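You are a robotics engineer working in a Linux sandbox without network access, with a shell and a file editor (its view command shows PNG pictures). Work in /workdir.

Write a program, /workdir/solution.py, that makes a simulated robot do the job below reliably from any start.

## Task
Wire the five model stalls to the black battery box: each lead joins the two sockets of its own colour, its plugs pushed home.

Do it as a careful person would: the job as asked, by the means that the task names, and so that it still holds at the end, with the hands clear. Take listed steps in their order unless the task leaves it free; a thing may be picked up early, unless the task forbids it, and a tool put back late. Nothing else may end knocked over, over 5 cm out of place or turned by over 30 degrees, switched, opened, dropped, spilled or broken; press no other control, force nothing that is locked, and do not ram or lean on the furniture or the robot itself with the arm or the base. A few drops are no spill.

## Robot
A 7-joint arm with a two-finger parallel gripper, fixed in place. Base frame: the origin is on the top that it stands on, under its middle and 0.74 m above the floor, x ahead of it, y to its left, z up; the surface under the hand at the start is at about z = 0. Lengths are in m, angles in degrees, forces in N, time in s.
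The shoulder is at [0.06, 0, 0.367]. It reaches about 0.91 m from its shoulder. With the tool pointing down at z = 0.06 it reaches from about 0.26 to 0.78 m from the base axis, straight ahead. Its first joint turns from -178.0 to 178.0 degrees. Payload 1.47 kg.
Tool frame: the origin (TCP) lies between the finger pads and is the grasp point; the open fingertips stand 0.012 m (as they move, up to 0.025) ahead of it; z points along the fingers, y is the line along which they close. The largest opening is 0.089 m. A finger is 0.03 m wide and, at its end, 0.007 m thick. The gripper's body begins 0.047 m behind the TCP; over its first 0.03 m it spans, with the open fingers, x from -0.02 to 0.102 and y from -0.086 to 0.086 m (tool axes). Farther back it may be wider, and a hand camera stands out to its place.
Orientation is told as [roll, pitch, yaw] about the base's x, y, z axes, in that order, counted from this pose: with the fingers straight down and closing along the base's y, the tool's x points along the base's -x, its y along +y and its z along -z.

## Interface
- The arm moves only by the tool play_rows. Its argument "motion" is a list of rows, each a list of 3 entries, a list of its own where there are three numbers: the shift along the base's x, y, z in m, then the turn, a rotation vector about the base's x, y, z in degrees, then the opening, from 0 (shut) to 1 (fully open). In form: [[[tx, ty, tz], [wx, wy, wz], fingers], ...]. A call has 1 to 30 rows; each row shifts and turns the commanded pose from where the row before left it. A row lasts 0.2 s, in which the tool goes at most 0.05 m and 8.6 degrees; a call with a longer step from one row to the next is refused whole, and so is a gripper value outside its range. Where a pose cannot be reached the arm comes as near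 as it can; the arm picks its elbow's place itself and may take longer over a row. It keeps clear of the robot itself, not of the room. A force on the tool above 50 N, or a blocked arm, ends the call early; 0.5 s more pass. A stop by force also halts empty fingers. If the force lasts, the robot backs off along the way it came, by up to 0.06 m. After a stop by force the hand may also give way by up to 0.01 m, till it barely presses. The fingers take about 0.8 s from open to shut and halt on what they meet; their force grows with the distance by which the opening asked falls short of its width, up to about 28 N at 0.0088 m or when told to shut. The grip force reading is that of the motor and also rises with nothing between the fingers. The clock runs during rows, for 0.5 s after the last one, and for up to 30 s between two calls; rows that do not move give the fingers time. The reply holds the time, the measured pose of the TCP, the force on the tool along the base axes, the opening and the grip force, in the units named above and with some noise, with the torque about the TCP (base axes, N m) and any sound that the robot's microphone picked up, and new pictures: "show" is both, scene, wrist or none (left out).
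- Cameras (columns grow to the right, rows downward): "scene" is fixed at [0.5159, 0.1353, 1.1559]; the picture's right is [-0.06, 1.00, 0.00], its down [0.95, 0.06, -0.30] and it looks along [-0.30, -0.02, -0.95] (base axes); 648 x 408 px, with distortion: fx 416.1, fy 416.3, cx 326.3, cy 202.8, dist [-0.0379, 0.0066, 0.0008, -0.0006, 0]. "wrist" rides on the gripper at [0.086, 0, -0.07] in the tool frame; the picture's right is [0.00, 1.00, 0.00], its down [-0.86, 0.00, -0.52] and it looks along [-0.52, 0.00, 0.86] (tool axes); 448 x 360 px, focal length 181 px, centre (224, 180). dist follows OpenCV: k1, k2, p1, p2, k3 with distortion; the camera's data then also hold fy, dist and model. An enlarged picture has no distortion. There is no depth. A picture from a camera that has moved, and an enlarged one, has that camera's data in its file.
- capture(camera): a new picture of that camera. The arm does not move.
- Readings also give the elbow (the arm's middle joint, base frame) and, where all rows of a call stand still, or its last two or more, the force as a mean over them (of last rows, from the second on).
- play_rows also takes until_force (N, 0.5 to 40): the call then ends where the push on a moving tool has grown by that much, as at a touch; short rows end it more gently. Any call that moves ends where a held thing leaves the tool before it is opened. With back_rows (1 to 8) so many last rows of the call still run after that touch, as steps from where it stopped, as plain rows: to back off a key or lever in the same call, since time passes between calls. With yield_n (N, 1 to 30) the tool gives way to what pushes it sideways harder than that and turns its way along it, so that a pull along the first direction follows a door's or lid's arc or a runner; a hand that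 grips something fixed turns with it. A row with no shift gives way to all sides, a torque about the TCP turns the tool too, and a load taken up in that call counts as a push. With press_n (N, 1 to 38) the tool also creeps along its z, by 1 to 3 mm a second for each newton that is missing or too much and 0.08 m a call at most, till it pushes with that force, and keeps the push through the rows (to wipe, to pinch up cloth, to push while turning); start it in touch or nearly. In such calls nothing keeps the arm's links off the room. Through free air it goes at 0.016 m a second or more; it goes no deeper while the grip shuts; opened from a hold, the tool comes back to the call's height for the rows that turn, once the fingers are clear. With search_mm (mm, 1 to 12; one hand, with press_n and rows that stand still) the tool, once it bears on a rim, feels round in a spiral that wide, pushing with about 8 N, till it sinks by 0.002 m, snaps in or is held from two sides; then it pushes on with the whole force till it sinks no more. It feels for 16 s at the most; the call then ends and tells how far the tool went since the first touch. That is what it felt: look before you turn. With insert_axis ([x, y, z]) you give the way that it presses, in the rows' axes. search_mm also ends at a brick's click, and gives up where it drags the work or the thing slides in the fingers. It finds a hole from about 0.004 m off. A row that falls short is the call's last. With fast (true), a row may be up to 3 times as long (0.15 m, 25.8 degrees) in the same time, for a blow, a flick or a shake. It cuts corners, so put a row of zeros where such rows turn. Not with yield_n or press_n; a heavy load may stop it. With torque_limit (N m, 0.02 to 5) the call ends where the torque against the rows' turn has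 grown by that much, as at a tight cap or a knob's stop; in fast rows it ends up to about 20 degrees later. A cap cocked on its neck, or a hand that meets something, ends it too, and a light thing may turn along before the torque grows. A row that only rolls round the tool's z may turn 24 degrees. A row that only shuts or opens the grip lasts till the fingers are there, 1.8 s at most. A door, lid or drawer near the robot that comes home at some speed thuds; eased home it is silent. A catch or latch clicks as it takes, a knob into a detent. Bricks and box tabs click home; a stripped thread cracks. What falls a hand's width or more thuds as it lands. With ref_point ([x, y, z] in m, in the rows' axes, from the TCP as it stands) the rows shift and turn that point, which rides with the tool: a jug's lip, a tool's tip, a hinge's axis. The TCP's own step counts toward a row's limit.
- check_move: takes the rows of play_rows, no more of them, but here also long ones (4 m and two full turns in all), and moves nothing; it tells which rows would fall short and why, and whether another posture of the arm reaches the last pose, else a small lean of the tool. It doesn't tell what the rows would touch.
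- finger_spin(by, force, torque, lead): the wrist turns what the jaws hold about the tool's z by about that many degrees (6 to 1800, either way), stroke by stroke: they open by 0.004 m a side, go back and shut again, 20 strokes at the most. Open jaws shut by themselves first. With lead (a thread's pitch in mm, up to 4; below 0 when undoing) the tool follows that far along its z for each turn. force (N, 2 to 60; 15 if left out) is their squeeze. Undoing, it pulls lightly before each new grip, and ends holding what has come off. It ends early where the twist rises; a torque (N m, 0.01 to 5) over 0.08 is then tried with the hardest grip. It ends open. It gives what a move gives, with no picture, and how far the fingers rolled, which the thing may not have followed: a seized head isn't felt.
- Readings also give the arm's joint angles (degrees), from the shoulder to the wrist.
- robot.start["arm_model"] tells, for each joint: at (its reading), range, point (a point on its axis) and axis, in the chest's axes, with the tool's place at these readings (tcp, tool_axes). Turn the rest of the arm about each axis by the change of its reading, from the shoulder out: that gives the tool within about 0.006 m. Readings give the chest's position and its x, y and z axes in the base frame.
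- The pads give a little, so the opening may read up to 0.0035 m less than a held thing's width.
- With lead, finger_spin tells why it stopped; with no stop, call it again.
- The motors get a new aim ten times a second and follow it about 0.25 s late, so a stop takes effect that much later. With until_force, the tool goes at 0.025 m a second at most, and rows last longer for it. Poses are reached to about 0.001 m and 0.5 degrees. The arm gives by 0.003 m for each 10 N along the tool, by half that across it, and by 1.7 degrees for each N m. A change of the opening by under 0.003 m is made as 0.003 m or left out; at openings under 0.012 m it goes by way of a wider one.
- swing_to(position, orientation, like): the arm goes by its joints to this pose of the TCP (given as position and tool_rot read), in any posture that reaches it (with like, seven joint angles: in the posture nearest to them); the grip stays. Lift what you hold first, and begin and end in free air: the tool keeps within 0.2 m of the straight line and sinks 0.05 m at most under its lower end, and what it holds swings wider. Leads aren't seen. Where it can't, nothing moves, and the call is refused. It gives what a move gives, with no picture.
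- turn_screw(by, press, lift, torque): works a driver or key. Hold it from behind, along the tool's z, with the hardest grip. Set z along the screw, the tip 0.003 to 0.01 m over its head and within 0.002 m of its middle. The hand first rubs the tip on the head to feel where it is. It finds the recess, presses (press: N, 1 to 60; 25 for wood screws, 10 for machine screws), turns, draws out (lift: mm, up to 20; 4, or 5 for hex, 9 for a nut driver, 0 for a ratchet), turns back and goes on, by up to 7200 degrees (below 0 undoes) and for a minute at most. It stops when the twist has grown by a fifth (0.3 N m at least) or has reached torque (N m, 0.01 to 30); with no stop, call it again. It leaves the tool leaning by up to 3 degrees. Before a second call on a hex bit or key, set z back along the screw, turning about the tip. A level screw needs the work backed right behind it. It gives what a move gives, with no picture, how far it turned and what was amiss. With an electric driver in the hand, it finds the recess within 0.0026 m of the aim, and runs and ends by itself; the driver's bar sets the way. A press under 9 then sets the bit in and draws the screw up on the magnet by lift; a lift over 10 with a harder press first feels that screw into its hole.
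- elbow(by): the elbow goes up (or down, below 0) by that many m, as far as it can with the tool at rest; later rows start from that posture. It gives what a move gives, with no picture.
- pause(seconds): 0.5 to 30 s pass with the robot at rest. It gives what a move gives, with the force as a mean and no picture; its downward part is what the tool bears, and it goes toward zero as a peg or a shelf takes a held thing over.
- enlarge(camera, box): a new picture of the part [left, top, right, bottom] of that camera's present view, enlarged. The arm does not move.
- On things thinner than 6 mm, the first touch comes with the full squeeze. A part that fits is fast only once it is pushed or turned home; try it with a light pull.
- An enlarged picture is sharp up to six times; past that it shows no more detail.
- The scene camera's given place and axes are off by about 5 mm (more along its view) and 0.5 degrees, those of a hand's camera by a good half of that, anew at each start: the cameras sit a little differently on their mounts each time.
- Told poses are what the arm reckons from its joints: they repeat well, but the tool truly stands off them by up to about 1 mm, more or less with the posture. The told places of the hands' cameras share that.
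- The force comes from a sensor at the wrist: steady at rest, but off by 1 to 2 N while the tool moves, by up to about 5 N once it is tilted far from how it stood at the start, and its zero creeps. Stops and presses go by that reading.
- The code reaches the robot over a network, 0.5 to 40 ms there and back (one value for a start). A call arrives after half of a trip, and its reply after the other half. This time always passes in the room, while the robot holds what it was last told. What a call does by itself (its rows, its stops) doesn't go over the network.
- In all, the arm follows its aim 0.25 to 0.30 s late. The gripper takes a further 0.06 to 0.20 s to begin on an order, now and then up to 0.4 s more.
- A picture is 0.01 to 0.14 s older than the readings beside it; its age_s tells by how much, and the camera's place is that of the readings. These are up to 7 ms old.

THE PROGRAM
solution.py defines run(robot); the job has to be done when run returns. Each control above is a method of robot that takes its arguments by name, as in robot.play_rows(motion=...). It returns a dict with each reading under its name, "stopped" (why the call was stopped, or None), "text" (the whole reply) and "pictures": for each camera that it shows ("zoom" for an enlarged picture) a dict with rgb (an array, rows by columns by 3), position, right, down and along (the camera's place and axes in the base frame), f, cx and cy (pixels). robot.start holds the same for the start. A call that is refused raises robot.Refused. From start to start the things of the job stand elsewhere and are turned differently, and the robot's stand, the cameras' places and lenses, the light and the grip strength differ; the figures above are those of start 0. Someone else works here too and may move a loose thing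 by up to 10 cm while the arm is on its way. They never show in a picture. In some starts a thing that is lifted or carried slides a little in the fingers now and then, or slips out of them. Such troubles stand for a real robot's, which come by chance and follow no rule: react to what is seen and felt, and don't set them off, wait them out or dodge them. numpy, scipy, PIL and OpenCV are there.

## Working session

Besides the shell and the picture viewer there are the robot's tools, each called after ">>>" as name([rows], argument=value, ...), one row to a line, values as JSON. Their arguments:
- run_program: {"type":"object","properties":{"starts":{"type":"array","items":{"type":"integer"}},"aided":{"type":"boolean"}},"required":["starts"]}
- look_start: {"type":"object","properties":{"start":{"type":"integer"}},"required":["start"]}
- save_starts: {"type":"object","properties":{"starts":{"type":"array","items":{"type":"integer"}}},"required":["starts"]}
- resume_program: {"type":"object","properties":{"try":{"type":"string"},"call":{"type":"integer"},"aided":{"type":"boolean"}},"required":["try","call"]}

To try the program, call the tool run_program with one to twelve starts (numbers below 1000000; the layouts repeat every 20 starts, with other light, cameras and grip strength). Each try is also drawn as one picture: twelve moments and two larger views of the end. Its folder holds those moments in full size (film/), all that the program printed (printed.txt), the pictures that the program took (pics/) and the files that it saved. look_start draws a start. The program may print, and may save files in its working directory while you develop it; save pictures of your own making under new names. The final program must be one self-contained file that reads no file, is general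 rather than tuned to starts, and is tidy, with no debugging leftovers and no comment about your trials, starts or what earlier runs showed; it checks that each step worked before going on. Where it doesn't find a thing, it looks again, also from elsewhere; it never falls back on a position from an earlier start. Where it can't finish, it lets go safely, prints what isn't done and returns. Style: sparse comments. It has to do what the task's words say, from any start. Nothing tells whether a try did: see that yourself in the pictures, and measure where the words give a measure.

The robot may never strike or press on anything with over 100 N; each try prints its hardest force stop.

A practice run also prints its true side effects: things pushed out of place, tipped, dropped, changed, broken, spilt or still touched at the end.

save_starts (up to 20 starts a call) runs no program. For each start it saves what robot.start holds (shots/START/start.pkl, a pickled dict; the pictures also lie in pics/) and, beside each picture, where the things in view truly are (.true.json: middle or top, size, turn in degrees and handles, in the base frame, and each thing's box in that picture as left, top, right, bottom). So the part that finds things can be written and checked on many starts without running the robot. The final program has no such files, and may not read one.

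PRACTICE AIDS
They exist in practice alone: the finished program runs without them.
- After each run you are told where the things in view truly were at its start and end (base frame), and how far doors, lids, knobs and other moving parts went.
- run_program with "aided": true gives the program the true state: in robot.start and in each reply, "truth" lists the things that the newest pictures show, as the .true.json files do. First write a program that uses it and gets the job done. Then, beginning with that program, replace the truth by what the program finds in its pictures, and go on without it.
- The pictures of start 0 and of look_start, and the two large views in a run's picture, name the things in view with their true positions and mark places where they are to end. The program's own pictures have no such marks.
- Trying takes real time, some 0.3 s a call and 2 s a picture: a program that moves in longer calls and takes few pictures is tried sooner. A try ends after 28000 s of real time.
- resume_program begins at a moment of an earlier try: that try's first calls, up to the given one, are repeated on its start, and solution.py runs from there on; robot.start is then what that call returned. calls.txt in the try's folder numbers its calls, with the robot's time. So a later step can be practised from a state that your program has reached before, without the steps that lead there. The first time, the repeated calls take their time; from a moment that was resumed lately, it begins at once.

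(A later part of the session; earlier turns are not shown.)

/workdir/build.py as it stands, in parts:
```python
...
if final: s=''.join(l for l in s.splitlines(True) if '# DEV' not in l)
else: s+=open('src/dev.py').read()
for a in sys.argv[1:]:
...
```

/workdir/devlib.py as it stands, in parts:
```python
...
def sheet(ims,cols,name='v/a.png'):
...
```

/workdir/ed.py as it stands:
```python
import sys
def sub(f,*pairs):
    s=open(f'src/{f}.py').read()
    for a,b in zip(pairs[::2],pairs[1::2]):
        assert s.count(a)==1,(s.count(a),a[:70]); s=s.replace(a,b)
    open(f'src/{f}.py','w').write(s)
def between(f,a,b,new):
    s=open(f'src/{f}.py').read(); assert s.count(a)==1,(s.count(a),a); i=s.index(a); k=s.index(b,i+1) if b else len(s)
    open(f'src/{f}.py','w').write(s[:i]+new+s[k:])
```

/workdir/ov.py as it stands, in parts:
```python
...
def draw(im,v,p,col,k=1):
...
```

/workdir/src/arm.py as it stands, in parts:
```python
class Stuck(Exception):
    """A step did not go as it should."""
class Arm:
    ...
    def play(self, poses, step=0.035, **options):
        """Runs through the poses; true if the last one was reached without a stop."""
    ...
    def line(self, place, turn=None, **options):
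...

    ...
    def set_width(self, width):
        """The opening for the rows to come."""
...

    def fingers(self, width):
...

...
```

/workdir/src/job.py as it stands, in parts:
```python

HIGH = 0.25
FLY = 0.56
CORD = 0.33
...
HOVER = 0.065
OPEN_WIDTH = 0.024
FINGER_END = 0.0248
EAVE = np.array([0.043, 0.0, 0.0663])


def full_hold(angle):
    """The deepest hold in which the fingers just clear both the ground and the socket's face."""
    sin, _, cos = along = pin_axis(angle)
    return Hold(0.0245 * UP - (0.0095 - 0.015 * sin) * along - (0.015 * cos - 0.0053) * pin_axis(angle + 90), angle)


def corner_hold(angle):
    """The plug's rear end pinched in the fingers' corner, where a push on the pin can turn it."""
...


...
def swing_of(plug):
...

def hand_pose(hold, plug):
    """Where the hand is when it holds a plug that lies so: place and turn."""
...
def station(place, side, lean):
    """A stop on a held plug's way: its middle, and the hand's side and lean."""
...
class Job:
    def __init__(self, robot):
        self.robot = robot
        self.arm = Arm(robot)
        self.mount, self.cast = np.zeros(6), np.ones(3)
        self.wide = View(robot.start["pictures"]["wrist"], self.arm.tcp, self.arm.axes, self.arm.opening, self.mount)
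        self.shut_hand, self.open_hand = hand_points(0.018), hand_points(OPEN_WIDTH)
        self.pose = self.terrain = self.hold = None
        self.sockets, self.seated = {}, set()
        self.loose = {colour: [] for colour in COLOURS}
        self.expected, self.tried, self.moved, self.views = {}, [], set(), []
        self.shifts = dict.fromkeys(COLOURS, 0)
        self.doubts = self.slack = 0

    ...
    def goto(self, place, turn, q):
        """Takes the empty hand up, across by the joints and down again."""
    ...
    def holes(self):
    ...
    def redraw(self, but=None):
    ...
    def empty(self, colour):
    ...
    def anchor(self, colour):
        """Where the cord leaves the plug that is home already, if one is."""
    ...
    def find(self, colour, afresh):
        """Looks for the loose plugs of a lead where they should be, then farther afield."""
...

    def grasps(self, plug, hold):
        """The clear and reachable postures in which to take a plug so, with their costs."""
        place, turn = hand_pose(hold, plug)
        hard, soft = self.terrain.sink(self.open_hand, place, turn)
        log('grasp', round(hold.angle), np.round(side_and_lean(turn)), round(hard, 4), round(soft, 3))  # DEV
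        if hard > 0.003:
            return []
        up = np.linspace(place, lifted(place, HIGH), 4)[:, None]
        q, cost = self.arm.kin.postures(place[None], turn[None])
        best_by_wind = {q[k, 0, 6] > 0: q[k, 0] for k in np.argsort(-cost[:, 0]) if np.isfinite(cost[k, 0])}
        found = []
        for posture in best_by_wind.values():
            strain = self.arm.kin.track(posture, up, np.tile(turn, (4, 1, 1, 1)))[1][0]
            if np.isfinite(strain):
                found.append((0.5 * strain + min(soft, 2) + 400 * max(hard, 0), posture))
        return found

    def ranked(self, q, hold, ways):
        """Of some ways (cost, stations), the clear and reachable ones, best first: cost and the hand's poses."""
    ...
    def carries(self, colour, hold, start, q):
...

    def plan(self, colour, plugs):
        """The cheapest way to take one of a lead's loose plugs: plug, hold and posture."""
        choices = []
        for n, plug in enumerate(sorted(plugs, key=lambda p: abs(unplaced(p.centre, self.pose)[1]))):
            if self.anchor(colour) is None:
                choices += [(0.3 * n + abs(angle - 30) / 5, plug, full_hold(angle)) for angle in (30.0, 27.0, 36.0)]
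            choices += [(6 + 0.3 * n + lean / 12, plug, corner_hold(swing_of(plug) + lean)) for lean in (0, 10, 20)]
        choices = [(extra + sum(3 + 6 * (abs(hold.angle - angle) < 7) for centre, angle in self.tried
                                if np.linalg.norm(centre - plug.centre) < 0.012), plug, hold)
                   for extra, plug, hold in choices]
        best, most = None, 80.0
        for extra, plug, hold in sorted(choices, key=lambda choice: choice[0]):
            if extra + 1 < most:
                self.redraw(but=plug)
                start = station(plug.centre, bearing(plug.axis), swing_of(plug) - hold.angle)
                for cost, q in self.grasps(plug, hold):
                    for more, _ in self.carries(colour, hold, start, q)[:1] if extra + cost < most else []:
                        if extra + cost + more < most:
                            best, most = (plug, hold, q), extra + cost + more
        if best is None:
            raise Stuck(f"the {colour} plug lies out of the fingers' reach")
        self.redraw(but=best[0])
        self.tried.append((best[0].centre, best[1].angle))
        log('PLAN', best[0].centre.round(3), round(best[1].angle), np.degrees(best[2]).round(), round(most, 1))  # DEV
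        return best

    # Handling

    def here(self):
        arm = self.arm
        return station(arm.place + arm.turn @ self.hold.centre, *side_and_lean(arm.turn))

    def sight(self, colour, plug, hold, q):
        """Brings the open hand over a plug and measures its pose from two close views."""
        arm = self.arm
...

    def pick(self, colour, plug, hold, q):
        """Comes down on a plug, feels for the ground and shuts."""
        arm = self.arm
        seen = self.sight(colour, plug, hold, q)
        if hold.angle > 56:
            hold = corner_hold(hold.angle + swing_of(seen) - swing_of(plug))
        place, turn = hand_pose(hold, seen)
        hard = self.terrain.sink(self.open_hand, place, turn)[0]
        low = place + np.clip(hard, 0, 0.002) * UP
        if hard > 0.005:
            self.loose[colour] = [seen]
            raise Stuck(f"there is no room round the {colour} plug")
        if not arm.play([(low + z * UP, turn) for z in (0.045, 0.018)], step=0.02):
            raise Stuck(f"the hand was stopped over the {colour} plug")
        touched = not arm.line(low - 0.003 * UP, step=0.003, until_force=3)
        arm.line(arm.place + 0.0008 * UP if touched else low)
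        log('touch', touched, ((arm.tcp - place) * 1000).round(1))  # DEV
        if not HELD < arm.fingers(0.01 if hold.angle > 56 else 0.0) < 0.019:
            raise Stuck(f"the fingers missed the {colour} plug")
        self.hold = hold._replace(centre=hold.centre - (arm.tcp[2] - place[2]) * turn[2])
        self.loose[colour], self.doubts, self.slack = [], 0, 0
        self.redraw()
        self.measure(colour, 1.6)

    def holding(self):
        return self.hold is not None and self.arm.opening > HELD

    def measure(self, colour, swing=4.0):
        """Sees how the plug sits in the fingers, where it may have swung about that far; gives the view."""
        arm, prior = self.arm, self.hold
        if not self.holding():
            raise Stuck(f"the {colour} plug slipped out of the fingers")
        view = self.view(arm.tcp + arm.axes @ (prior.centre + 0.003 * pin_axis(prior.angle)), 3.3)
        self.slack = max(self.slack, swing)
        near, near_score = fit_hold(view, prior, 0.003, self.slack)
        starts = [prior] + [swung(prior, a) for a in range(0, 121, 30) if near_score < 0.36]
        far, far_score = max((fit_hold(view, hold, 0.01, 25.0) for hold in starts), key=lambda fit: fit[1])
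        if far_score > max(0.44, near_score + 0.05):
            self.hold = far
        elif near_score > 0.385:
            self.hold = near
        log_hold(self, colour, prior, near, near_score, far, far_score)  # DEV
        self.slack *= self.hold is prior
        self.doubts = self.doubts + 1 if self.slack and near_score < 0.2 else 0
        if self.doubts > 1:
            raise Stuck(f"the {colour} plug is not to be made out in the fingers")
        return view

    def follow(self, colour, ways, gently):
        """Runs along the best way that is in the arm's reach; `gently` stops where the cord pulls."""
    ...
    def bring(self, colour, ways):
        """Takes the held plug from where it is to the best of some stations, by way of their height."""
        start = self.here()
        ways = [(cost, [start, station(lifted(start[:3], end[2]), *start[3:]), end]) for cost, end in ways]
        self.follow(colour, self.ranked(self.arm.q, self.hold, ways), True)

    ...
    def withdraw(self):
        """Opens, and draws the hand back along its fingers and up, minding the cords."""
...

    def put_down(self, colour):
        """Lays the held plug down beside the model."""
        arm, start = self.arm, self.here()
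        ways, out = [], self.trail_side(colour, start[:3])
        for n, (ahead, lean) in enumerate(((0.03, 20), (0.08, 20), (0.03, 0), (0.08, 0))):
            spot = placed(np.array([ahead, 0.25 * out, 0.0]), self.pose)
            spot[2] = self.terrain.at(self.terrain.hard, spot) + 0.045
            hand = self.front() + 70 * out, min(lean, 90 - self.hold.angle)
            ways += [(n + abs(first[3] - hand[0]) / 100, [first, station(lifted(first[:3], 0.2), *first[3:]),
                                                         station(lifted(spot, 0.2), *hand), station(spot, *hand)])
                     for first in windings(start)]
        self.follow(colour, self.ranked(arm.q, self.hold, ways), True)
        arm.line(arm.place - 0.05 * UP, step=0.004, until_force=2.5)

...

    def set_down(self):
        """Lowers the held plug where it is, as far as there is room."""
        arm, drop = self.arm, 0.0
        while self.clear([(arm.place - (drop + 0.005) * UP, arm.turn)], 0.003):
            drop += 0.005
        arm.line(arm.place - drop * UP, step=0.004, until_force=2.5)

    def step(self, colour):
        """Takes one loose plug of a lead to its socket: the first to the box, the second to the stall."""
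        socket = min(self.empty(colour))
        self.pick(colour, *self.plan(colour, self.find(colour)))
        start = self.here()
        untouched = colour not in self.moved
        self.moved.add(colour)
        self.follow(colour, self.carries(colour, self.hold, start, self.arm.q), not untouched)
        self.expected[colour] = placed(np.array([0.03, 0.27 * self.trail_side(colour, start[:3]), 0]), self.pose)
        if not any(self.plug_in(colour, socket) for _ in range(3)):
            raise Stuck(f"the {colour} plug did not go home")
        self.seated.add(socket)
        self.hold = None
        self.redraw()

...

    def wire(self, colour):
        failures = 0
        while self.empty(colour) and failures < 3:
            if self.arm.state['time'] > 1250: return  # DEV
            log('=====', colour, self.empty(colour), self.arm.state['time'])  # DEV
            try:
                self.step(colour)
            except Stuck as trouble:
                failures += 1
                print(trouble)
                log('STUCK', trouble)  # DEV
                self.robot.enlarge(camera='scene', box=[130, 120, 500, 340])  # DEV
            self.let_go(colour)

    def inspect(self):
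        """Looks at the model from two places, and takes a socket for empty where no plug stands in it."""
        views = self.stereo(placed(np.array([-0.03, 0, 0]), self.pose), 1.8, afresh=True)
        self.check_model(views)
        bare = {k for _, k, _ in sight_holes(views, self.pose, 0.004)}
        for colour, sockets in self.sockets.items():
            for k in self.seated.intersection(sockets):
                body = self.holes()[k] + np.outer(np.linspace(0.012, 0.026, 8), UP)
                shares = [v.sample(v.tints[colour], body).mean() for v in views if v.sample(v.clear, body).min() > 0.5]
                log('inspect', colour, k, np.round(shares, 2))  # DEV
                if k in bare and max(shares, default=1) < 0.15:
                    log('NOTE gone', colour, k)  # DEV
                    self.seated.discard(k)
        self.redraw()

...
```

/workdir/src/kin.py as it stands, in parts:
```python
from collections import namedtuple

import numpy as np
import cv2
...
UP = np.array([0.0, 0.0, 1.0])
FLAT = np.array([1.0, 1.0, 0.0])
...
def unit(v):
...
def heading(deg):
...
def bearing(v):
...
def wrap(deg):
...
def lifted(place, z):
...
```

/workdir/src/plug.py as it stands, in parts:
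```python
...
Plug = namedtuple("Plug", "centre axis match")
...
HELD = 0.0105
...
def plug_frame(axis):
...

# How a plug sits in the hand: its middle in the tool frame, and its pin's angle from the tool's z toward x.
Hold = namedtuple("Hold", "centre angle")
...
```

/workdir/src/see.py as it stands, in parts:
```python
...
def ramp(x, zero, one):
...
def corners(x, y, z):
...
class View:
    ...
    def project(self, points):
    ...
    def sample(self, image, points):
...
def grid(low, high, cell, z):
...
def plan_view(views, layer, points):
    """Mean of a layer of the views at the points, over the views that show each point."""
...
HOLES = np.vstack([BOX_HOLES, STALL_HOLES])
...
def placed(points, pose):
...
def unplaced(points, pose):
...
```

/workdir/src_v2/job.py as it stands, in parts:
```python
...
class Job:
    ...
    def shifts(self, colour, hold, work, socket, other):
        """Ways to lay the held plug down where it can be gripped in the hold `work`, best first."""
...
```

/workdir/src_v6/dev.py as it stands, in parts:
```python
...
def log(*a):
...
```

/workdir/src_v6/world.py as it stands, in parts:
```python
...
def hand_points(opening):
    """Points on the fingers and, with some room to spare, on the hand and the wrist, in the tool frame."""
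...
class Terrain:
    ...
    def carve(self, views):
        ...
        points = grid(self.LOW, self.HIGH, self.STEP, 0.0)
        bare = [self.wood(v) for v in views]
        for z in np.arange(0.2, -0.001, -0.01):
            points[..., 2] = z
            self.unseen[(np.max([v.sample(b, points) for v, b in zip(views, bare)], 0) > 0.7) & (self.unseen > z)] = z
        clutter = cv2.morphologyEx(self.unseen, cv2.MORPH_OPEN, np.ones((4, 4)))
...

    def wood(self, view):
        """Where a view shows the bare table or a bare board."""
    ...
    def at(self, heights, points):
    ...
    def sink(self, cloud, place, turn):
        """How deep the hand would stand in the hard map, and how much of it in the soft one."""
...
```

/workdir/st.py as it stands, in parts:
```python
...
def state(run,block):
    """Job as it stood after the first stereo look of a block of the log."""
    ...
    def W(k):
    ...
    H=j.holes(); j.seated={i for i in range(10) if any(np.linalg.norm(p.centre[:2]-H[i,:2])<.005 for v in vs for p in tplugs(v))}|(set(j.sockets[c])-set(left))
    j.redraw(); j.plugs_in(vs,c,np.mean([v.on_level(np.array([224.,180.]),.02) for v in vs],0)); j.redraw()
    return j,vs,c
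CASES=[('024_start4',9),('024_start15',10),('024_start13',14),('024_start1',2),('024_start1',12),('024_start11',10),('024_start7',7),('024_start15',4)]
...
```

```bash
cd /workdir && cat > e5.py <<'EOF'
exec(open('ed.py').read())
sub('plug',
"""# How a plug sits in the hand""",
'''def trace_cord(views, colour, plug, terrain):
    """Points a centimetre apart on the cord behind a plug, as far as the views show it."""
    bends, rises = (a.ravel() for a in np.meshgrid(np.arange(-30.0, 31.0, 7.5), np.arange(-0.008, 0.0081, 0.002)))
    paths, scores = plug.centre - np.outer([0.016, 0.026], plug.axis)[None], np.zeros(1)
    tints = [cv2.dilate(v.tints[colour], np.ones((3, 3))) + v.tints[colour] for v in views]
    for _ in range(13):
        last = paths[:, -1, None]
        ends = last + 0.01 * heading(bearing(last - paths[:, -2, None]) + bends) + rises[:, None] * UP
        lying = terrain.at(terrain.ground, ends) + 0.0017
        along = np.linspace(last, ends, 5)[1:]
        seen = np.min([np.mean([v.sample(t, a) for a in along], 0) for v, t in zip(views, tints)], 0) / 2
        total = scores[:, None] + seen - (bends / 70) ** 2 - (rises / 0.015) ** 2 - 15 * np.abs(ends[..., 2] - lying)
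        i, k = np.unravel_index(np.argsort(-total, None)[:60], total.shape)
        if seen[i, k].max() < 0.25:
            break
        paths, scores = np.concatenate([paths[i], ends[i, k, None]], 1), total[i, k]
    return paths[0]


# How a plug sits in the hand''')
between('job','    def plan(self','    # Handling','''    def tried_at(self, place, reach):
        return [angle for centre, angle in self.tried if np.linalg.norm((centre - place) * FLAT) < reach]

    def plan(self, colour, plugs, most):
        """The cheapest way to take one of a lead's loose plugs, if one costs less than `most`: plug, hold, posture."""
        choices = []
        for n, plug in enumerate(sorted(plugs, key=lambda p: abs(unplaced(p.centre, self.pose)[1]))):
            if self.anchor(colour) is None:
                choices += [(0.3 * n + abs(angle - 30) / 5, plug, full_hold(angle)) for angle in (30.0, 27.0, 36.0)]
            choices += [(6 + 0.3 * n + lean / 12, plug, corner_hold(swing_of(plug) + lean)) for lean in (0, 10, 20)]
        choices = [(extra + sum(8 + 4 * (abs(hold.angle - angle) < 7) for angle in self.tried_at(plug.centre, 0.012)),
                    plug, hold) for extra, plug, hold in choices]
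        best = None
        for extra, plug, hold in sorted(choices, key=first_item):
            if extra + 1 < most:
                self.redraw(but=plug)
                start = station(plug.centre, bearing(plug.axis), swing_of(plug) - hold.angle)
                for cost, q in self.grasps(plug, hold):
                    for more, _ in self.carries(colour, hold, start, q)[:1] if extra + cost < most else []:
                        if extra + cost + more < most:
                            best, most = (plug, hold, q), extra + cost + more
        if best:
            self.redraw(but=best[0])
            self.tried.append((best[0].centre, best[1].angle))
            log('PLAN', best[0].centre.round(3), round(best[1].angle), np.degrees(best[2]).round(), round(most, 1))  # DEV
        return best

    def littered(self, points):
        """The share of these places on the ground where the last look did not show bare wood."""
        return 1 - plan_view(self.views, self.terrain.wood, points).mean()

    def berths(self, colour, centre):
        """Ways for a plug to lie beside the model, pointing away from the box and easy to take: costs and plugs."""
        terrain, socket, found = self.terrain, self.holes()[self.sockets[colour][0]], []
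        others = [p.centre for plugs in self.loose.values() for p in plugs]
        others += [place for c, place in self.expected.items() if len(self.empty(c)) > (c == colour)]
        across = np.outer([-1, 1], np.arange(0.215, 0.32, 0.025)).ravel()
        for spot in placed(corners(np.arange(-0.03, 0.13, 0.03), across, [0]), self.pose):
            spot[2], axis = terrain.at(terrain.ground, spot), unit((spot - socket) * FLAT)
            area = spot + grid((-0.034, -0.028), (0.03, 0.029), 0.002, 0.0) @ plug_frame(axis)
            if np.ptp(terrain.at(terrain.hard, area)) == 0 and np.linalg.norm(spot - socket) < CORD:
                crowd = sum(ramp(np.linalg.norm((other - spot) * FLAT), 0.09, 0.03) for other in others)
                cost = 4 * crowd + 8 * self.littered(area) + 8 * np.linalg.norm(spot - centre)
                found.append((cost + 4 * len(self.tried_at(spot, 0.03)), Plug(spot + 0.006 * UP, axis, 1.0)))
        found = [(cost + min(map(first_item, self.grasps(plug, corner_hold(90.0))), default=20), plug)
                 for cost, plug in sorted(found, key=first_item)[:16]]
        return sorted(found, key=first_item)[:10]

    def berthings(self, berths, start, leans, flip=0.0, hang=0.0):
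        """Ways to just over a berth, for a plug that may hang on that much cord; `flip` turns the hand round."""
        ways, high = [], 0.17 + 0.6 * hang
        for cost, plug in berths:
            swing, over = wrap(bearing(plug.axis) + flip - start[3]), plug.centre + 0.6 * hang * plug.axis
            places = lifted(over, high), over + (0.035 + hang) * UP, plug.centre + 0.025 * UP
            ways += [(cost + n + (swing / 90) ** 2, [start, station(lifted(start[:3], high), *start[3:])]
                      + [station(place, start[3] + swing, lean) for place in places]) for n, lean in enumerate(leans)]
        return ways

    def pinches(self, colour, plug):
        """Where a plug or its cord can be pinched from above: cost, place, the way to the plug and how far it is."""
        cord, found = trace_cord(self.views, colour, plug, self.terrain), []
        spots = [(cord[n], cord[n - 1] - cord[n + 1], 0.016 + 0.01 * n, 0.005) for n in range(3, len(cord) - 1)]
        for spot, way, length, gap in spots + [(plug.centre, plug.axis, 0.0, 0.009)]:
            way, strip = unit(way * FLAT), grid((-0.016, gap), (0.017, 0.021), 0.001, 0.0)
            feet = spot + np.vstack([strip, -strip]) @ plug_frame(way)
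            feet[..., 2] = self.terrain.at(self.terrain.hard, feet)
            floor = max(feet[..., 2].max(), spot[2] - 0.015)
            if floor < spot[2] + 0.003:
                cost = 15 * abs(length - 0.03) + 20 * self.littered(feet) + 4 * len(self.tried_at(spot, 0.018))
                found.append((cost, np.array([*spot[:2], floor]), way, length))
        return sorted(found, key=first_item)[:8]

    def plan_shift(self, colour, plugs):
        """The cheapest way to take a plug to a berth, if there is one: hold, the hand's pose and posture, the ways."""
        best, most = None, 60.0
        for plug in plugs:
            self.redraw(but=plug)
            berths = self.berths(colour, plug.centre)
            for (extra, foot, way, length), sign in product(self.pinches(colour, plug), (1, -1)):
                hold = Hold(np.array([sign * length, 0, FINGER_END - 0.006]), 90.0)
                stand_in = Plug(foot + 0.006 * UP + length * way, sign * way, 1.0)
                start = station(stand_in.centre, bearing(stand_in.axis), 0)
                for cost, q in self.grasps(stand_in, hold):
                    ways = self.ranked(q, hold, self.berthings(berths, start, [0], 90 - 90 * sign, length))
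                    if ways and extra + cost + ways[0][0] < most:
                        best, most = (hold, *hand_pose(hold, stand_in), q, ways), extra + cost + ways[0][0]
        log('NOTE shift', best and (best[0].centre[0].round(3), best[1].round(3), best[4][0][1][-1][0].round(3)), round(most, 1))  # DEV
        return best

''')
sub('kin',"from collections import namedtuple\n","from collections import namedtuple\nfrom itertools import product\n")
sub('job',
'''def full_hold(angle):''','''def first_item(choice):
    return choice[0]


def full_hold(angle):''',
'''        if not arm.play([(low + z * UP, turn) for z in (0.045, 0.018)], step=0.02):
            raise Stuck(f"the hand was stopped over the {colour} plug")
        touched = not arm.line(low - 0.003 * UP, step=0.003, until_force=3)
        arm.line(arm.place + 0.0008 * UP if touched else low)
        log('touch', touched, ((arm.tcp - place) * 1000).round(1))  # DEV
''','''        self.land(low, turn)
''',
'''    def pick(self, colour, plug, hold, q):
        """Comes down on a plug, feels for the ground and shuts."""
''','''    def land(self, place, turn):
        """Lowers the open fingers to a pose, or to just over the ground where they feel it."""
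        arm = self.arm
        if not arm.play([(place + z * UP, turn) for z in (0.045, 0.018)], step=0.02):
            raise Stuck("the hand was stopped on its way down")
        touched = not arm.line(place - 0.003 * UP, step=0.003, until_force=3)
        arm.line(arm.place + 0.0008 * UP if touched else place)
        log('touch', touched, ((arm.tcp - place) * 1000).round(1))  # DEV

    def shift(self, colour, hold, place, turn, q, ways):
        """Pinches a lead and carries its plug to a better place."""
        arm = self.arm
        self.tried.append((place, 0.0))
        arm.set_width(OPEN_WIDTH)
        if not self.goto(place + 0.06 * UP, turn, q):
            raise Stuck(f"the hand cannot be brought over the {colour} lead")
        self.land(place, turn)
        self.view(arm.tcp + 0.02 * arm.turn[:, 2], 2.0)  # DEV
        arm.fingers(0.0)
        self.hold = hold
        if not self.holding():
            raise Stuck(f"the fingers missed the {colour} lead")
        self.loose[colour] = []
        self.moved.add(colour)
        self.put_down(colour, ways)

    def pick(self, colour, plug, hold, q):
''',
"self.arm.opening > HELD","self.arm.opening > max(0.0012, self.arm.grip * 0.0887 + 0.0005)",
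'''        if not self.holding():
            raise Stuck(f"the {colour} plug slipped out of the fingers")
        view =''','''        if arm.opening < HELD:
            raise Stuck(f"the {colour} plug slipped out of the fingers")
        view =''',
)
between('job','    def put_down(self','    def set_down','''    def put_down(self, colour, ways):
        self.follow(colour, ways, True)
        self.arm.line(self.arm.place - 0.04 * UP, step=0.004, until_force=2.5)
        self.expected[colour] = self.here()[:3] * FLAT
        self.withdraw()

    def let_go(self, colour):
        """Leaves a plug that did not get home beside the model, and takes the hand away."""
        arm = self.arm
        if self.holding():
            start, leans = self.here(), [min(lean, 90 - self.hold.angle) for lean in (40, 20, 0)]
            ways = self.berthings(self.berths(colour, start[:3]), start, leans)
            try:
                self.put_down(colour, self.ranked(arm.q, self.hold, ways))
            except Stuck as trouble:
                log('STUCK2', trouble)  # DEV
                print(trouble)
                self.set_down()
                self.expected[colour] = arm.tcp * FLAT
        if arm.place[2] < HIGH - 0.005 or arm.grip < 0.2:
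            self.withdraw()

''')
between('job','    def step(self','        start = self.here()\n        untouched','''    def step(self, colour, afresh):
        """Takes one loose plug of a lead to its socket: the first to the box, the second to the stall."""
        socket, plugs = min(self.empty(colour)), self.find(colour, afresh)
        choice = self.plan(colour, plugs, 22 + 10 * self.shifts[colour])
        if FORCE_SHIFT(self, colour): choice = None  # DEV
        if not choice:
            self.shifts[colour] += 1
            shift = self.plan_shift(colour, plugs)
            if shift:
                return self.shift(colour, *shift)
            choice = self.plan(colour, plugs, 80)
        if not choice:
            raise Stuck(f"the {colour} plug lies out of the fingers' reach")
        self.pick(colour, *choice)
''')
between('job','    def wire(self','    def inspect','''    def wire(self, colour):
        failed = False
        for _ in range(6):
            if not self.empty(colour) or self.arm.state["time"] > TIME_LIMIT:
                return
            log('=====', colour, self.empty(colour), self.arm.state['time'])  # DEV
            try:
                self.step(colour, failed)
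                failed = False
            except Stuck as trouble:
                failed = True
                print(trouble)
                log('STUCK', trouble)  # DEV
                self.robot.enlarge(camera='scene', box=[130, 120, 500, 340])  # DEV
            self.let_go(colour)

''')
sub('job',"HIGH = 0.25\n","TIME_LIMIT = 2500\nTIME_LIMIT = 1400  # DEV\nHIGH = 0.25\n",
"""            if self.arm.state['time'] > 1250: return  # DEV
            if len(self.seated) == len(HOLES):""","""            if len(self.seated) == len(HOLES) or self.arm.state["time"] > TIME_LIMIT:""")
open('src/dev.py','a').write("def FORCE_SHIFT(job, colour):\n    return False\n")
EOF
python3 e5.py && python3 build.py && sed -i 's/j.redraw(); j.plugs_in(vs,c,/j.views=vs; j.redraw(); j.plugs_in(vs,c,/' st.py && cat > t27.py <<'EOF'
exec(open('st.py').read().split("\nif __"+"name__")[0])
def one(case):
    run,b=case; j,vs,c=state(run,b); t0=time.time(); out=[run,c]
    if not j.loose[c]: return out,[]
    p=j.loose[c][0]; j.expected[c]=p.centre
    out.append(('plan',j.plan(c,j.loose[c],22) is not None)); j.tried=[]
    cord=trace_cord(vs,c,p,j.terrain); S=j.plan_shift(c,j.loose[c]); ims=[]
    out+=[len(cord),(cord[:,2]*1000).round().astype(int).tolist()]
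    for v in vs:
        im=v.rgb[...,::-1].copy(); draw(im,v,p,(255,0,255))
        for q in v.project(cord): cv2.circle(im,tuple(np.int32(q*16)),20,(0,0,0),-1,cv2.LINE_AA,4)
        if S:
            hold,place,turn,q,ways=S
            for pl,tu,col in ((place,turn,(0,0,255)),(*ways[0][1][-1],(255,255,0))):
                if col[0]: pl=pl-.025*UP; draw(im,v,Plug(pl+tu@hold.centre,tu[:,0]*(np.sign(hold.centre[0]) or 1),1),col)
                px=v.project(pl+corners((-.015,.015),(-.019,.019),[.0248])@tu.T)[[0,1,3,2]]
                cv2.polylines(im,[np.int32(px)],True,col,1)
        ims.append(im)
    if S: out+=[hold.centre[0],round(ways[0][0],1)]
    return out+[round(time.time()-t0)],ims
if __name__=='__main__':
    from multiprocessing import Pool
    ims=[]
    for o,i in Pool(2).imap(one,CASES): print(*o); ims+=i
    sheet(ims,4)
EOF
timeout 550 python3 t27.py
```

```text
1823 lines
024_start4 blue ('plan', False) 15 [6, 6, 14, 16, 18, 20, 24, 26, 26, 26, 26, 26, 28, 26, 24] -0.046 1.6 2
024_start15 blue ('plan', False) 15 [15, 16, 16, 16, 16, 16, 18, 18, 18, 20, 18, 18, 16, 16, 14] 0.066 1.1 2
024_start13 blue ('plan', False) 15 [14, 17, 17, 19, 21, 25, 27, 31, 33, 35, 35, 35, 35, 35, 35] -0.046 1.5 2
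024_start1 yellow ('plan', True) 4 [20, 20, 16, 18] 1
024_start1 yellow ('plan', False) 4 [10, 10, 12, 14] 0
024_start11 blue ('plan', True) 3 [28, 30, 30] 0.0 2.5 2
024_start7 green ('plan', True) 2 [25, 24] 0.0 2.2 2
024_start15 white ('plan', True) 5 [37, 38, 38, 38, 36] 0.046 2.0 1
```

View /workdir/v/a.png

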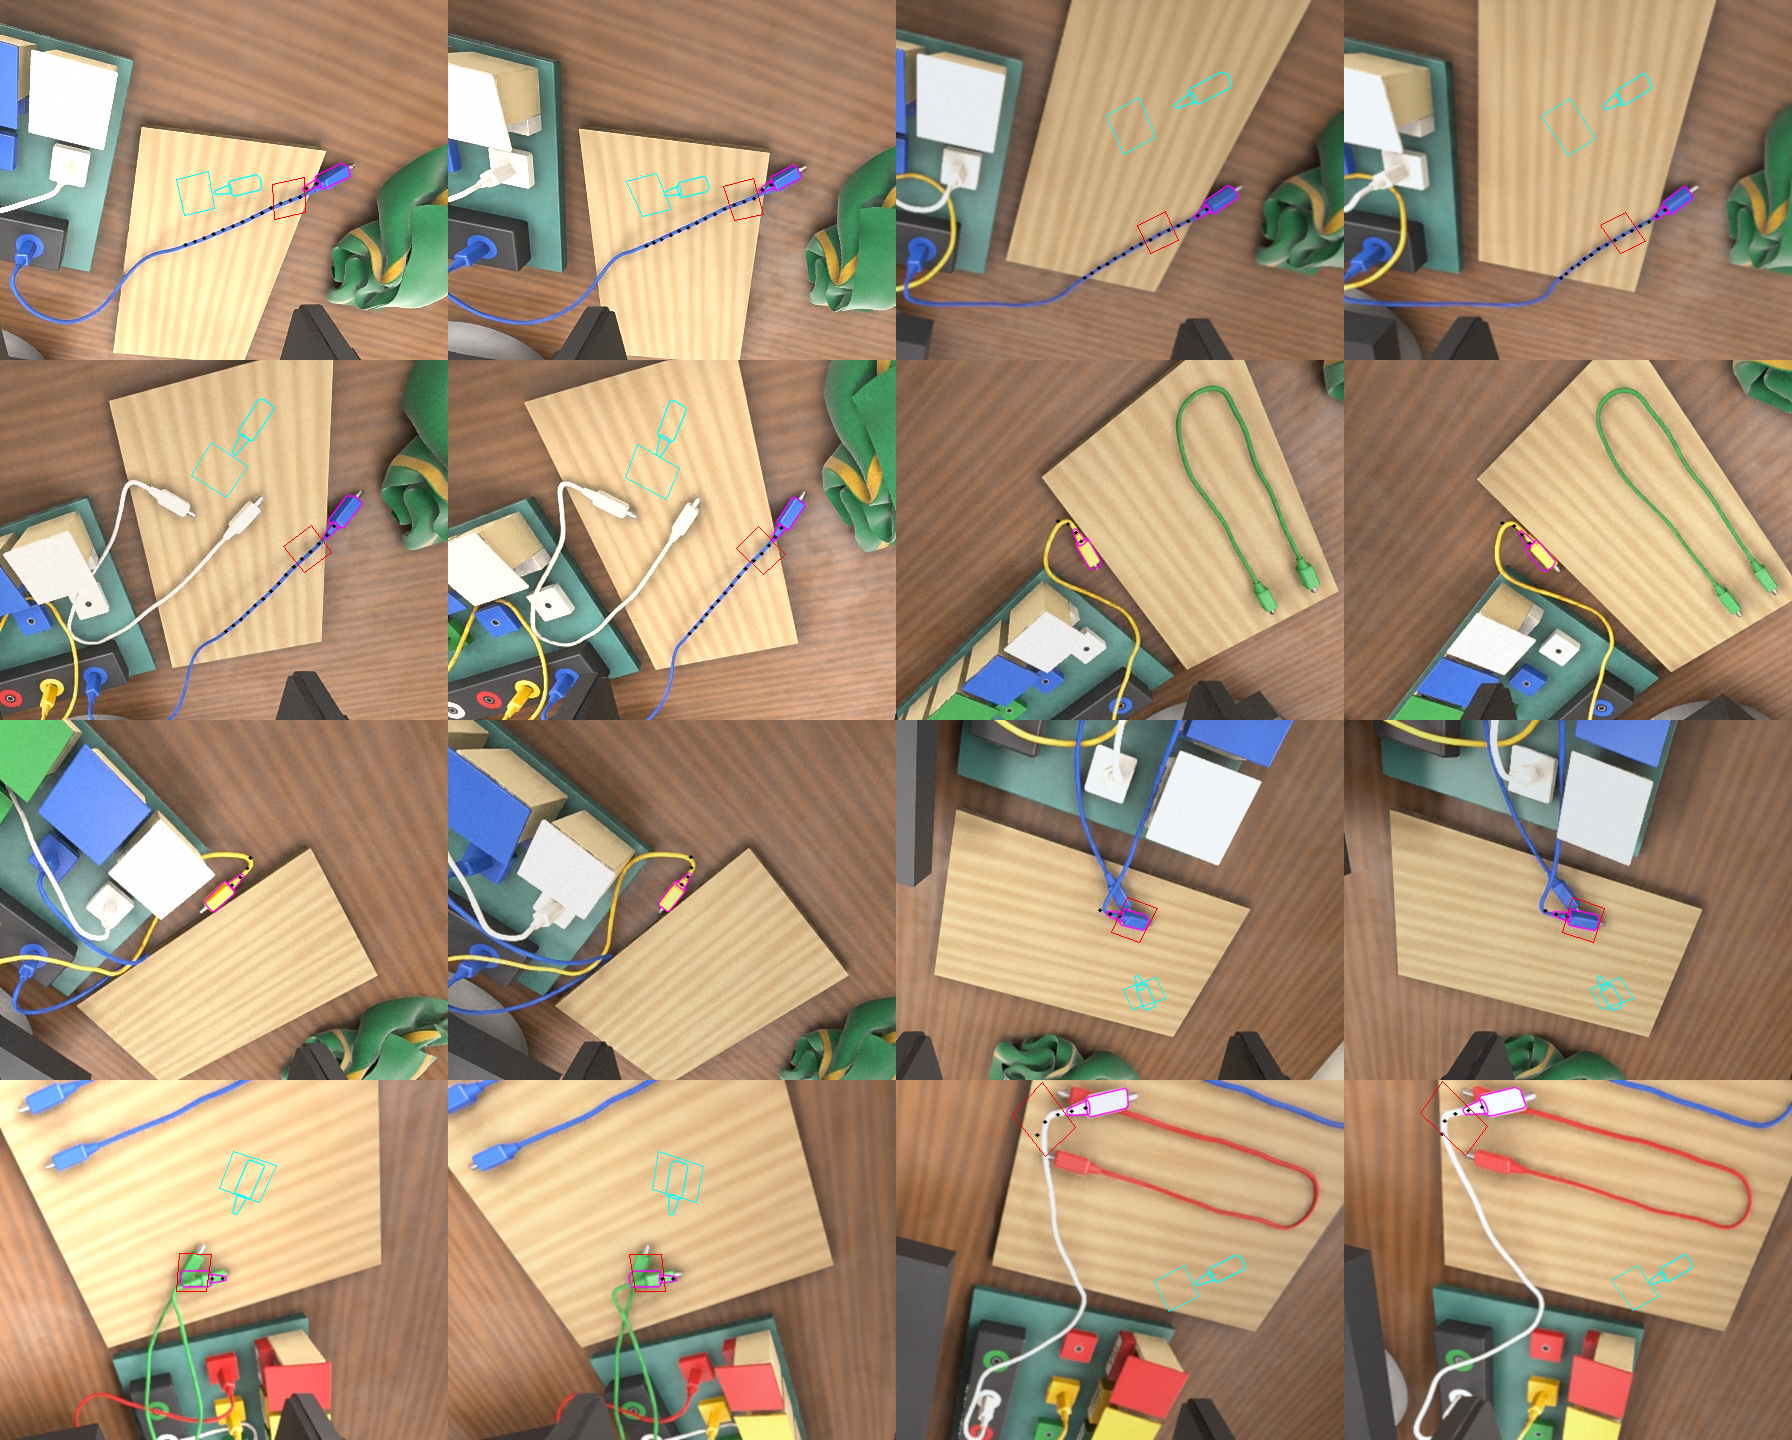

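```bash
cd /workdir && python3 - <<'EOF'
exec(open('ed.py').read())
sub('plug',"np.arange(-30.0, 31.0, 7.5), np.arange(-0.008, 0.0081, 0.002)","np.arange(-80.0, 81.0, 8), np.arange(-0.008, 0.0081, 0.002)",
"(bends / 70) ** 2","np.abs(bends) / 200","for _ in range(13):\n        last","for _ in range(16):\n        last","[:60]","[:150]")
EOF
timeout 550 python3 t27.py
```

```text
024_start4 blue ('plan', False) 18 [6, 6, 12, 14, 16, 18, 22, 24, 24, 26, 28, 30, 28, 28, 26, 24, 20, 18] -0.046 1.6 3
024_start15 blue ('plan', False) 18 [15, 16, 16, 16, 16, 16, 18, 18, 18, 18, 18, 18, 18, 16, 14, 10, 8, 6] 0.066 1.1 3
024_start13 blue ('plan', False) 18 [14, 17, 19, 21, 23, 23, 25, 29, 31, 33, 35, 37, 37, 37, 35, 33, 29, 25] 0.076 1.4 2
024_start1 yellow ('plan', True) 18 [20, 20, 18, 16, 16, 16, 16, 16, 18, 18, 18, 16, 12, 8, 4, 2, 2, 2] 0.046 2.0 2
024_start1 yellow ('plan', False) 9 [10, 10, 10, 8, 6, 6, 6, 10, 12] 1
024_start11 blue ('plan', True) 10 [28, 30, 34, 40, 42, 42, 44, 44, 44, 46] 0.0 2.5 3
024_start7 green ('plan', True) 3 [25, 24, 24] 0.0 2.2 2
024_start15 white ('plan', True) 18 [37, 38, 36, 36, 36, 36, 34, 32, 30, 30, 30, 30, 28, 24, 22, 22, 20, 20] 0.046 2.0 2
```

View /workdir/v/a.png

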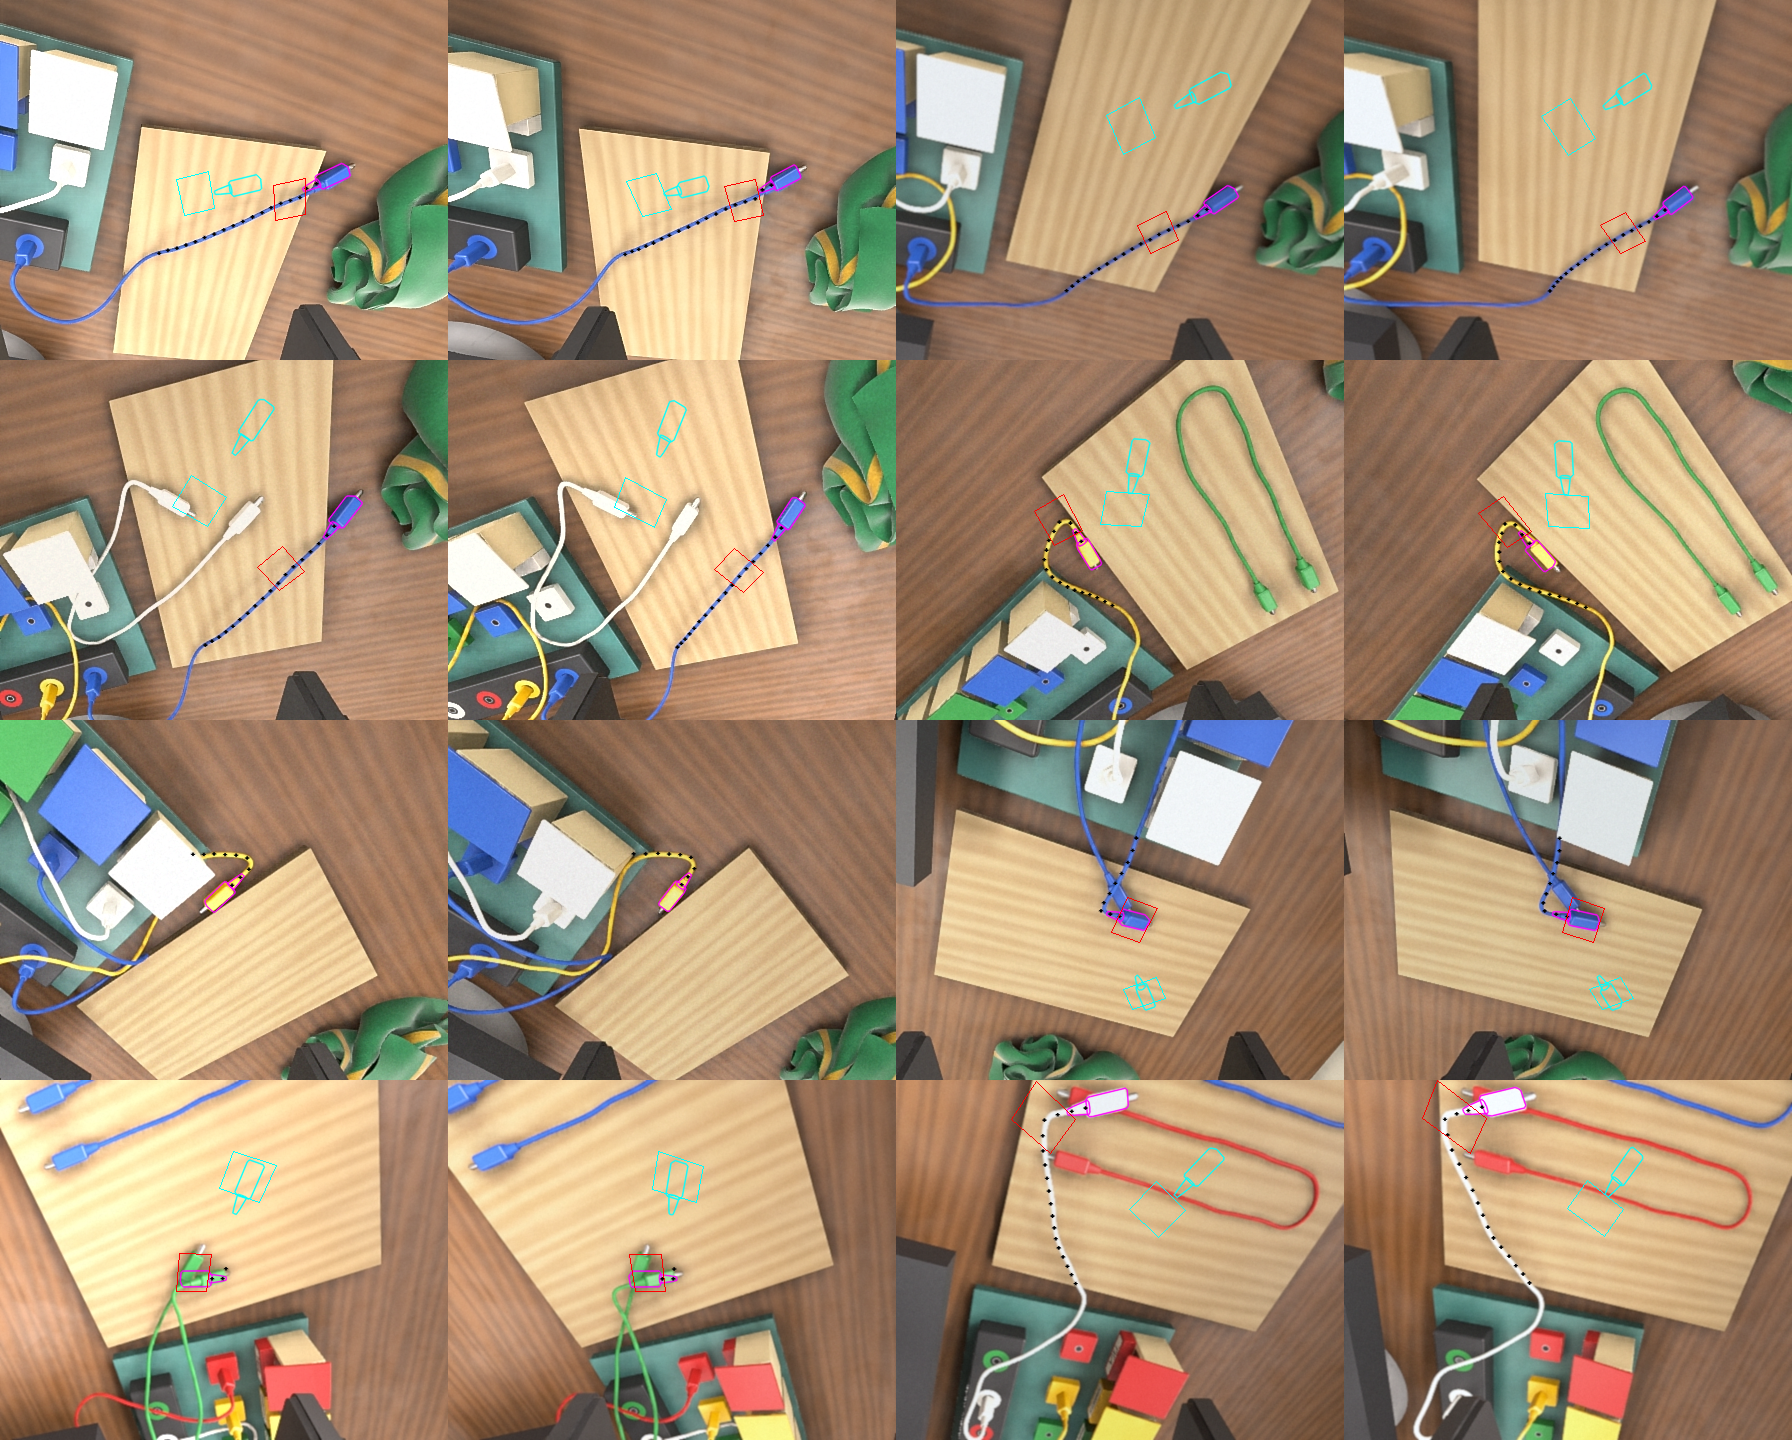

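```bash
cd /workdir && python3 - <<'EOF'
exec(open('ed.py').read())
between('job','    def pinches(self','    def plan_shift','''    def pinches(self, colour, plug):
        """Where a plug or its cord can be pinched from above: cost, place, the way to the plug and how far it is."""
        cord, found = trace_cord(self.views, colour, plug, self.terrain), []
        spots = [(cord[n], bearing(cord[n - 1] - cord[n + 1]), 0.016 + 0.01 * n, 0.005) for n in range(3, len(cord) - 1)]
        spots.append((plug.centre, bearing(plug.axis), 0.0, 0.009))
        for (spot, toward, length, gap), skew, along in product(spots, (0, -30, 30), (0, -0.009, 0.009)):
            way, strip = heading(toward + skew), grid((-0.016, gap), (0.017, 0.018), 0.001, 0.0)
            middle = spot + along * way
            feet = middle + np.vstack([strip, -strip]) @ plug_frame(way)
            feet[..., 2] = self.terrain.at(self.terrain.hard, feet)
            floor = max(feet[..., 2].max(), spot[2] - 0.015)
            if floor < spot[2] + 0.003:
                cost = 15 * abs(length - 0.03) + abs(skew) / 15 + 150 * abs(along) + 4 * len(self.tried_at(spot, 0.018))
                found.append((cost + 20 * self.littered(feet), np.array([*middle[:2], floor]), way, length))
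        return sorted(found, key=first_item)

''')
sub('job',
"""        return 1 - plan_view(self.views, self.terrain.wood, points).mean()""",
"""        return 1 - np.max([view.sample(wood, points) for view, wood in zip(self.views, self.terrain.bare)], 0).mean()""",
"8 * self.littered(area)","5 * np.sqrt(self.littered(area))",
"""    def grasps(self, plug, hold):""","""    def grasps(self, plug, hold, hand):""",
"""        hard, soft = self.terrain.sink(self.open_hand, place, turn)
        log('grasp'""","""        hard, soft = self.terrain.sink(hand, place, turn)
        log('grasp'""",
"self.grasps(plug, hold):","self.grasps(plug, hold, self.open_hand):",
"""        found = [(cost + min(map(first_item, self.grasps(plug, corner_hold(90.0))), default=20), plug)
""","""        found = [(cost + min(map(first_item, self.grasps(plug, corner_hold(90.0), self.open_hand)), default=20), plug)
""",
"""                for cost, q in self.grasps(stand_in, hold):
""","""                for cost, q in self.grasps(stand_in, hold, self.shut_hand) if extra + berths[0][0] < most else []:
""",
"""            for (extra, foot, way, length), sign in product(self.pinches(colour, plug), (1, -1)):""",
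"""            for (extra, foot, way, length), sign in product(self.pinches(colour, plug) if berths else [], (1, -1)):""",
"hand_points(0.018)","hand_points(NARROW)",
"OPEN_WIDTH = 0.024\n","OPEN_WIDTH = 0.024\nNARROW = 0.018\n",
"""        arm.set_width(OPEN_WIDTH)
        if not self.goto(place + 0.06""","""        arm.set_width(NARROW)
        if not self.goto(place + 0.06""",
)
sub('world',"        bare = [self.wood(v) for v in views]\n","        self.bare = [self.wood(v) for v in views]\n","zip(views, bare)], 0) > 0.7) & (self.unseen > z)] = z","zip(views, self.bare)], 0) > 0.7) & (self.unseen > z)] = z")
EOF
timeout 550 python3 t27.py
```

```text
024_start4 blue ('plan', False) 18 [6, 6, 12, 14, 16, 18, 22, 24, 24, 26, 28, 30, 28, 28, 26, 24, 20, 18] -0.046 1.6 1
024_start15 blue ('plan', False) 18 [15, 16, 16, 16, 16, 16, 18, 18, 18, 18, 18, 18, 18, 16, 14, 10, 8, 6] 0.066 1.1 2
024_start13 blue ('plan', False) 18 [14, 17, 19, 21, 23, 23, 25, 29, 31, 33, 35, 37, 37, 37, 35, 33, 29, 25] 0.076 1.4 2
024_start1 yellow ('plan', True) 18 [20, 20, 18, 16, 16, 16, 16, 16, 18, 18, 18, 16, 12, 8, 4, 2, 2, 2] 0.056 2.1 2
024_start1 yellow ('plan', False) 9 [10, 10, 10, 8, 6, 6, 6, 10, 12] 0
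024_start11 blue ('plan', True) 10 [28, 30, 34, 40, 42, 42, 44, 44, 44, 46] 0.0 2.3 5
024_start7 green ('plan', True) 3 [25, 24, 24] 0.0 2.2 2
024_start15 white ('plan', True) 18 [37, 38, 36, 36, 36, 36, 34, 32, 30, 30, 30, 30, 28, 24, 22, 22, 20, 20] 0.046 2.1 2
```

```bash
cd /workdir && cat > t28.py <<'EOF'
exec(open('st.py').read().split("\nif __"+"name__")[0])
j,vs,c=state('024_start1',12); p=j.loose[c][0]; j.redraw(but=p)
cord=trace_cord(vs,c,p,j.terrain); print(unplaced(cord,j.pose).round(3)); print(j.pose,[unplaced(np.c_[b,np.zeros(4)],j.pose)[:,:2].round(3) for b in j.terrain.boards])
print(len(j.berths(c,p.centre))); P=j.pinches(c,p); print(len(P))
log=print
for e,foot,way,L in P[:6]:
    for sign in (1,-1):
        hold = Hold(np.array([sign * L, 0, FINGER_END - 0.006]), 90.0); s=Plug(foot + 0.006 * UP + L * way, sign * way, 1.0); print(L,j.grasps(s,hold,j.shut_hand))
t=j.terrain; i,k=np.int32((p.centre[:2]-t.LOW)/t.CELL); h=t.hard[i-60:i+60,k-60:k+60]
im=cv2.resize(cv2.applyColorMap(np.uint8(np.clip(h/.09,0,1)*255),cv2.COLORMAP_JET),None,fx=4,fy=4,interpolation=0)
for q in cord: a,b=((q[:2]-t.LOW)/t.CELL-[i-60,k-60])*4; cv2.circle(im,(int(b),int(a)),2,(255,255,255),-1)
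sheet([im,cv2.resize(vs[1].rgb[60:300,120:360,::-1],None,fx=2,fy=2)],2)
EOF
python3 t28.py
```

```text
[[ 0.098 -0.201  0.01 ]
 [ 0.108 -0.2    0.01 ]
 [ 0.118 -0.2    0.01 ]
 [ 0.123 -0.192  0.008]
 [ 0.118 -0.183  0.006]
 [ 0.112 -0.176  0.006]
 [ 0.106 -0.168  0.006]
 [ 0.099 -0.16   0.01 ]
 [ 0.093 -0.152  0.012]]
[0.2612 0.1039 0.0404] [array([[-0.083,  0.191],
       [-0.072,  0.448],
       [ 0.21 ,  0.437],
       [ 0.199,  0.179]]), array([[ 0.151, -0.39 ],
       [-0.134, -0.346],
       [-0.107, -0.169],
       [ 0.178, -0.212]])]
10
4
grasp 90 [-48.   0.] 0.0132 0.168
0.066 []
grasp 90 [132.   0.] 0.0132 0.168
0.066 []
grasp 90 [-52.   0.] 0.0132 0.143
0.056 []
grasp 90 [128.   0.] 0.0132 0.143
0.056 []
grasp 90 [-88.   0.] 0.0132 0.215
0.046 []
grasp 90 [92.  0.] 0.0132 0.215
0.046 []
grasp 90 [-18.   0.] 0.0132 0.099
0.066 []
grasp 90 [162.   0.] 0.0132 0.3
0.066 []
```

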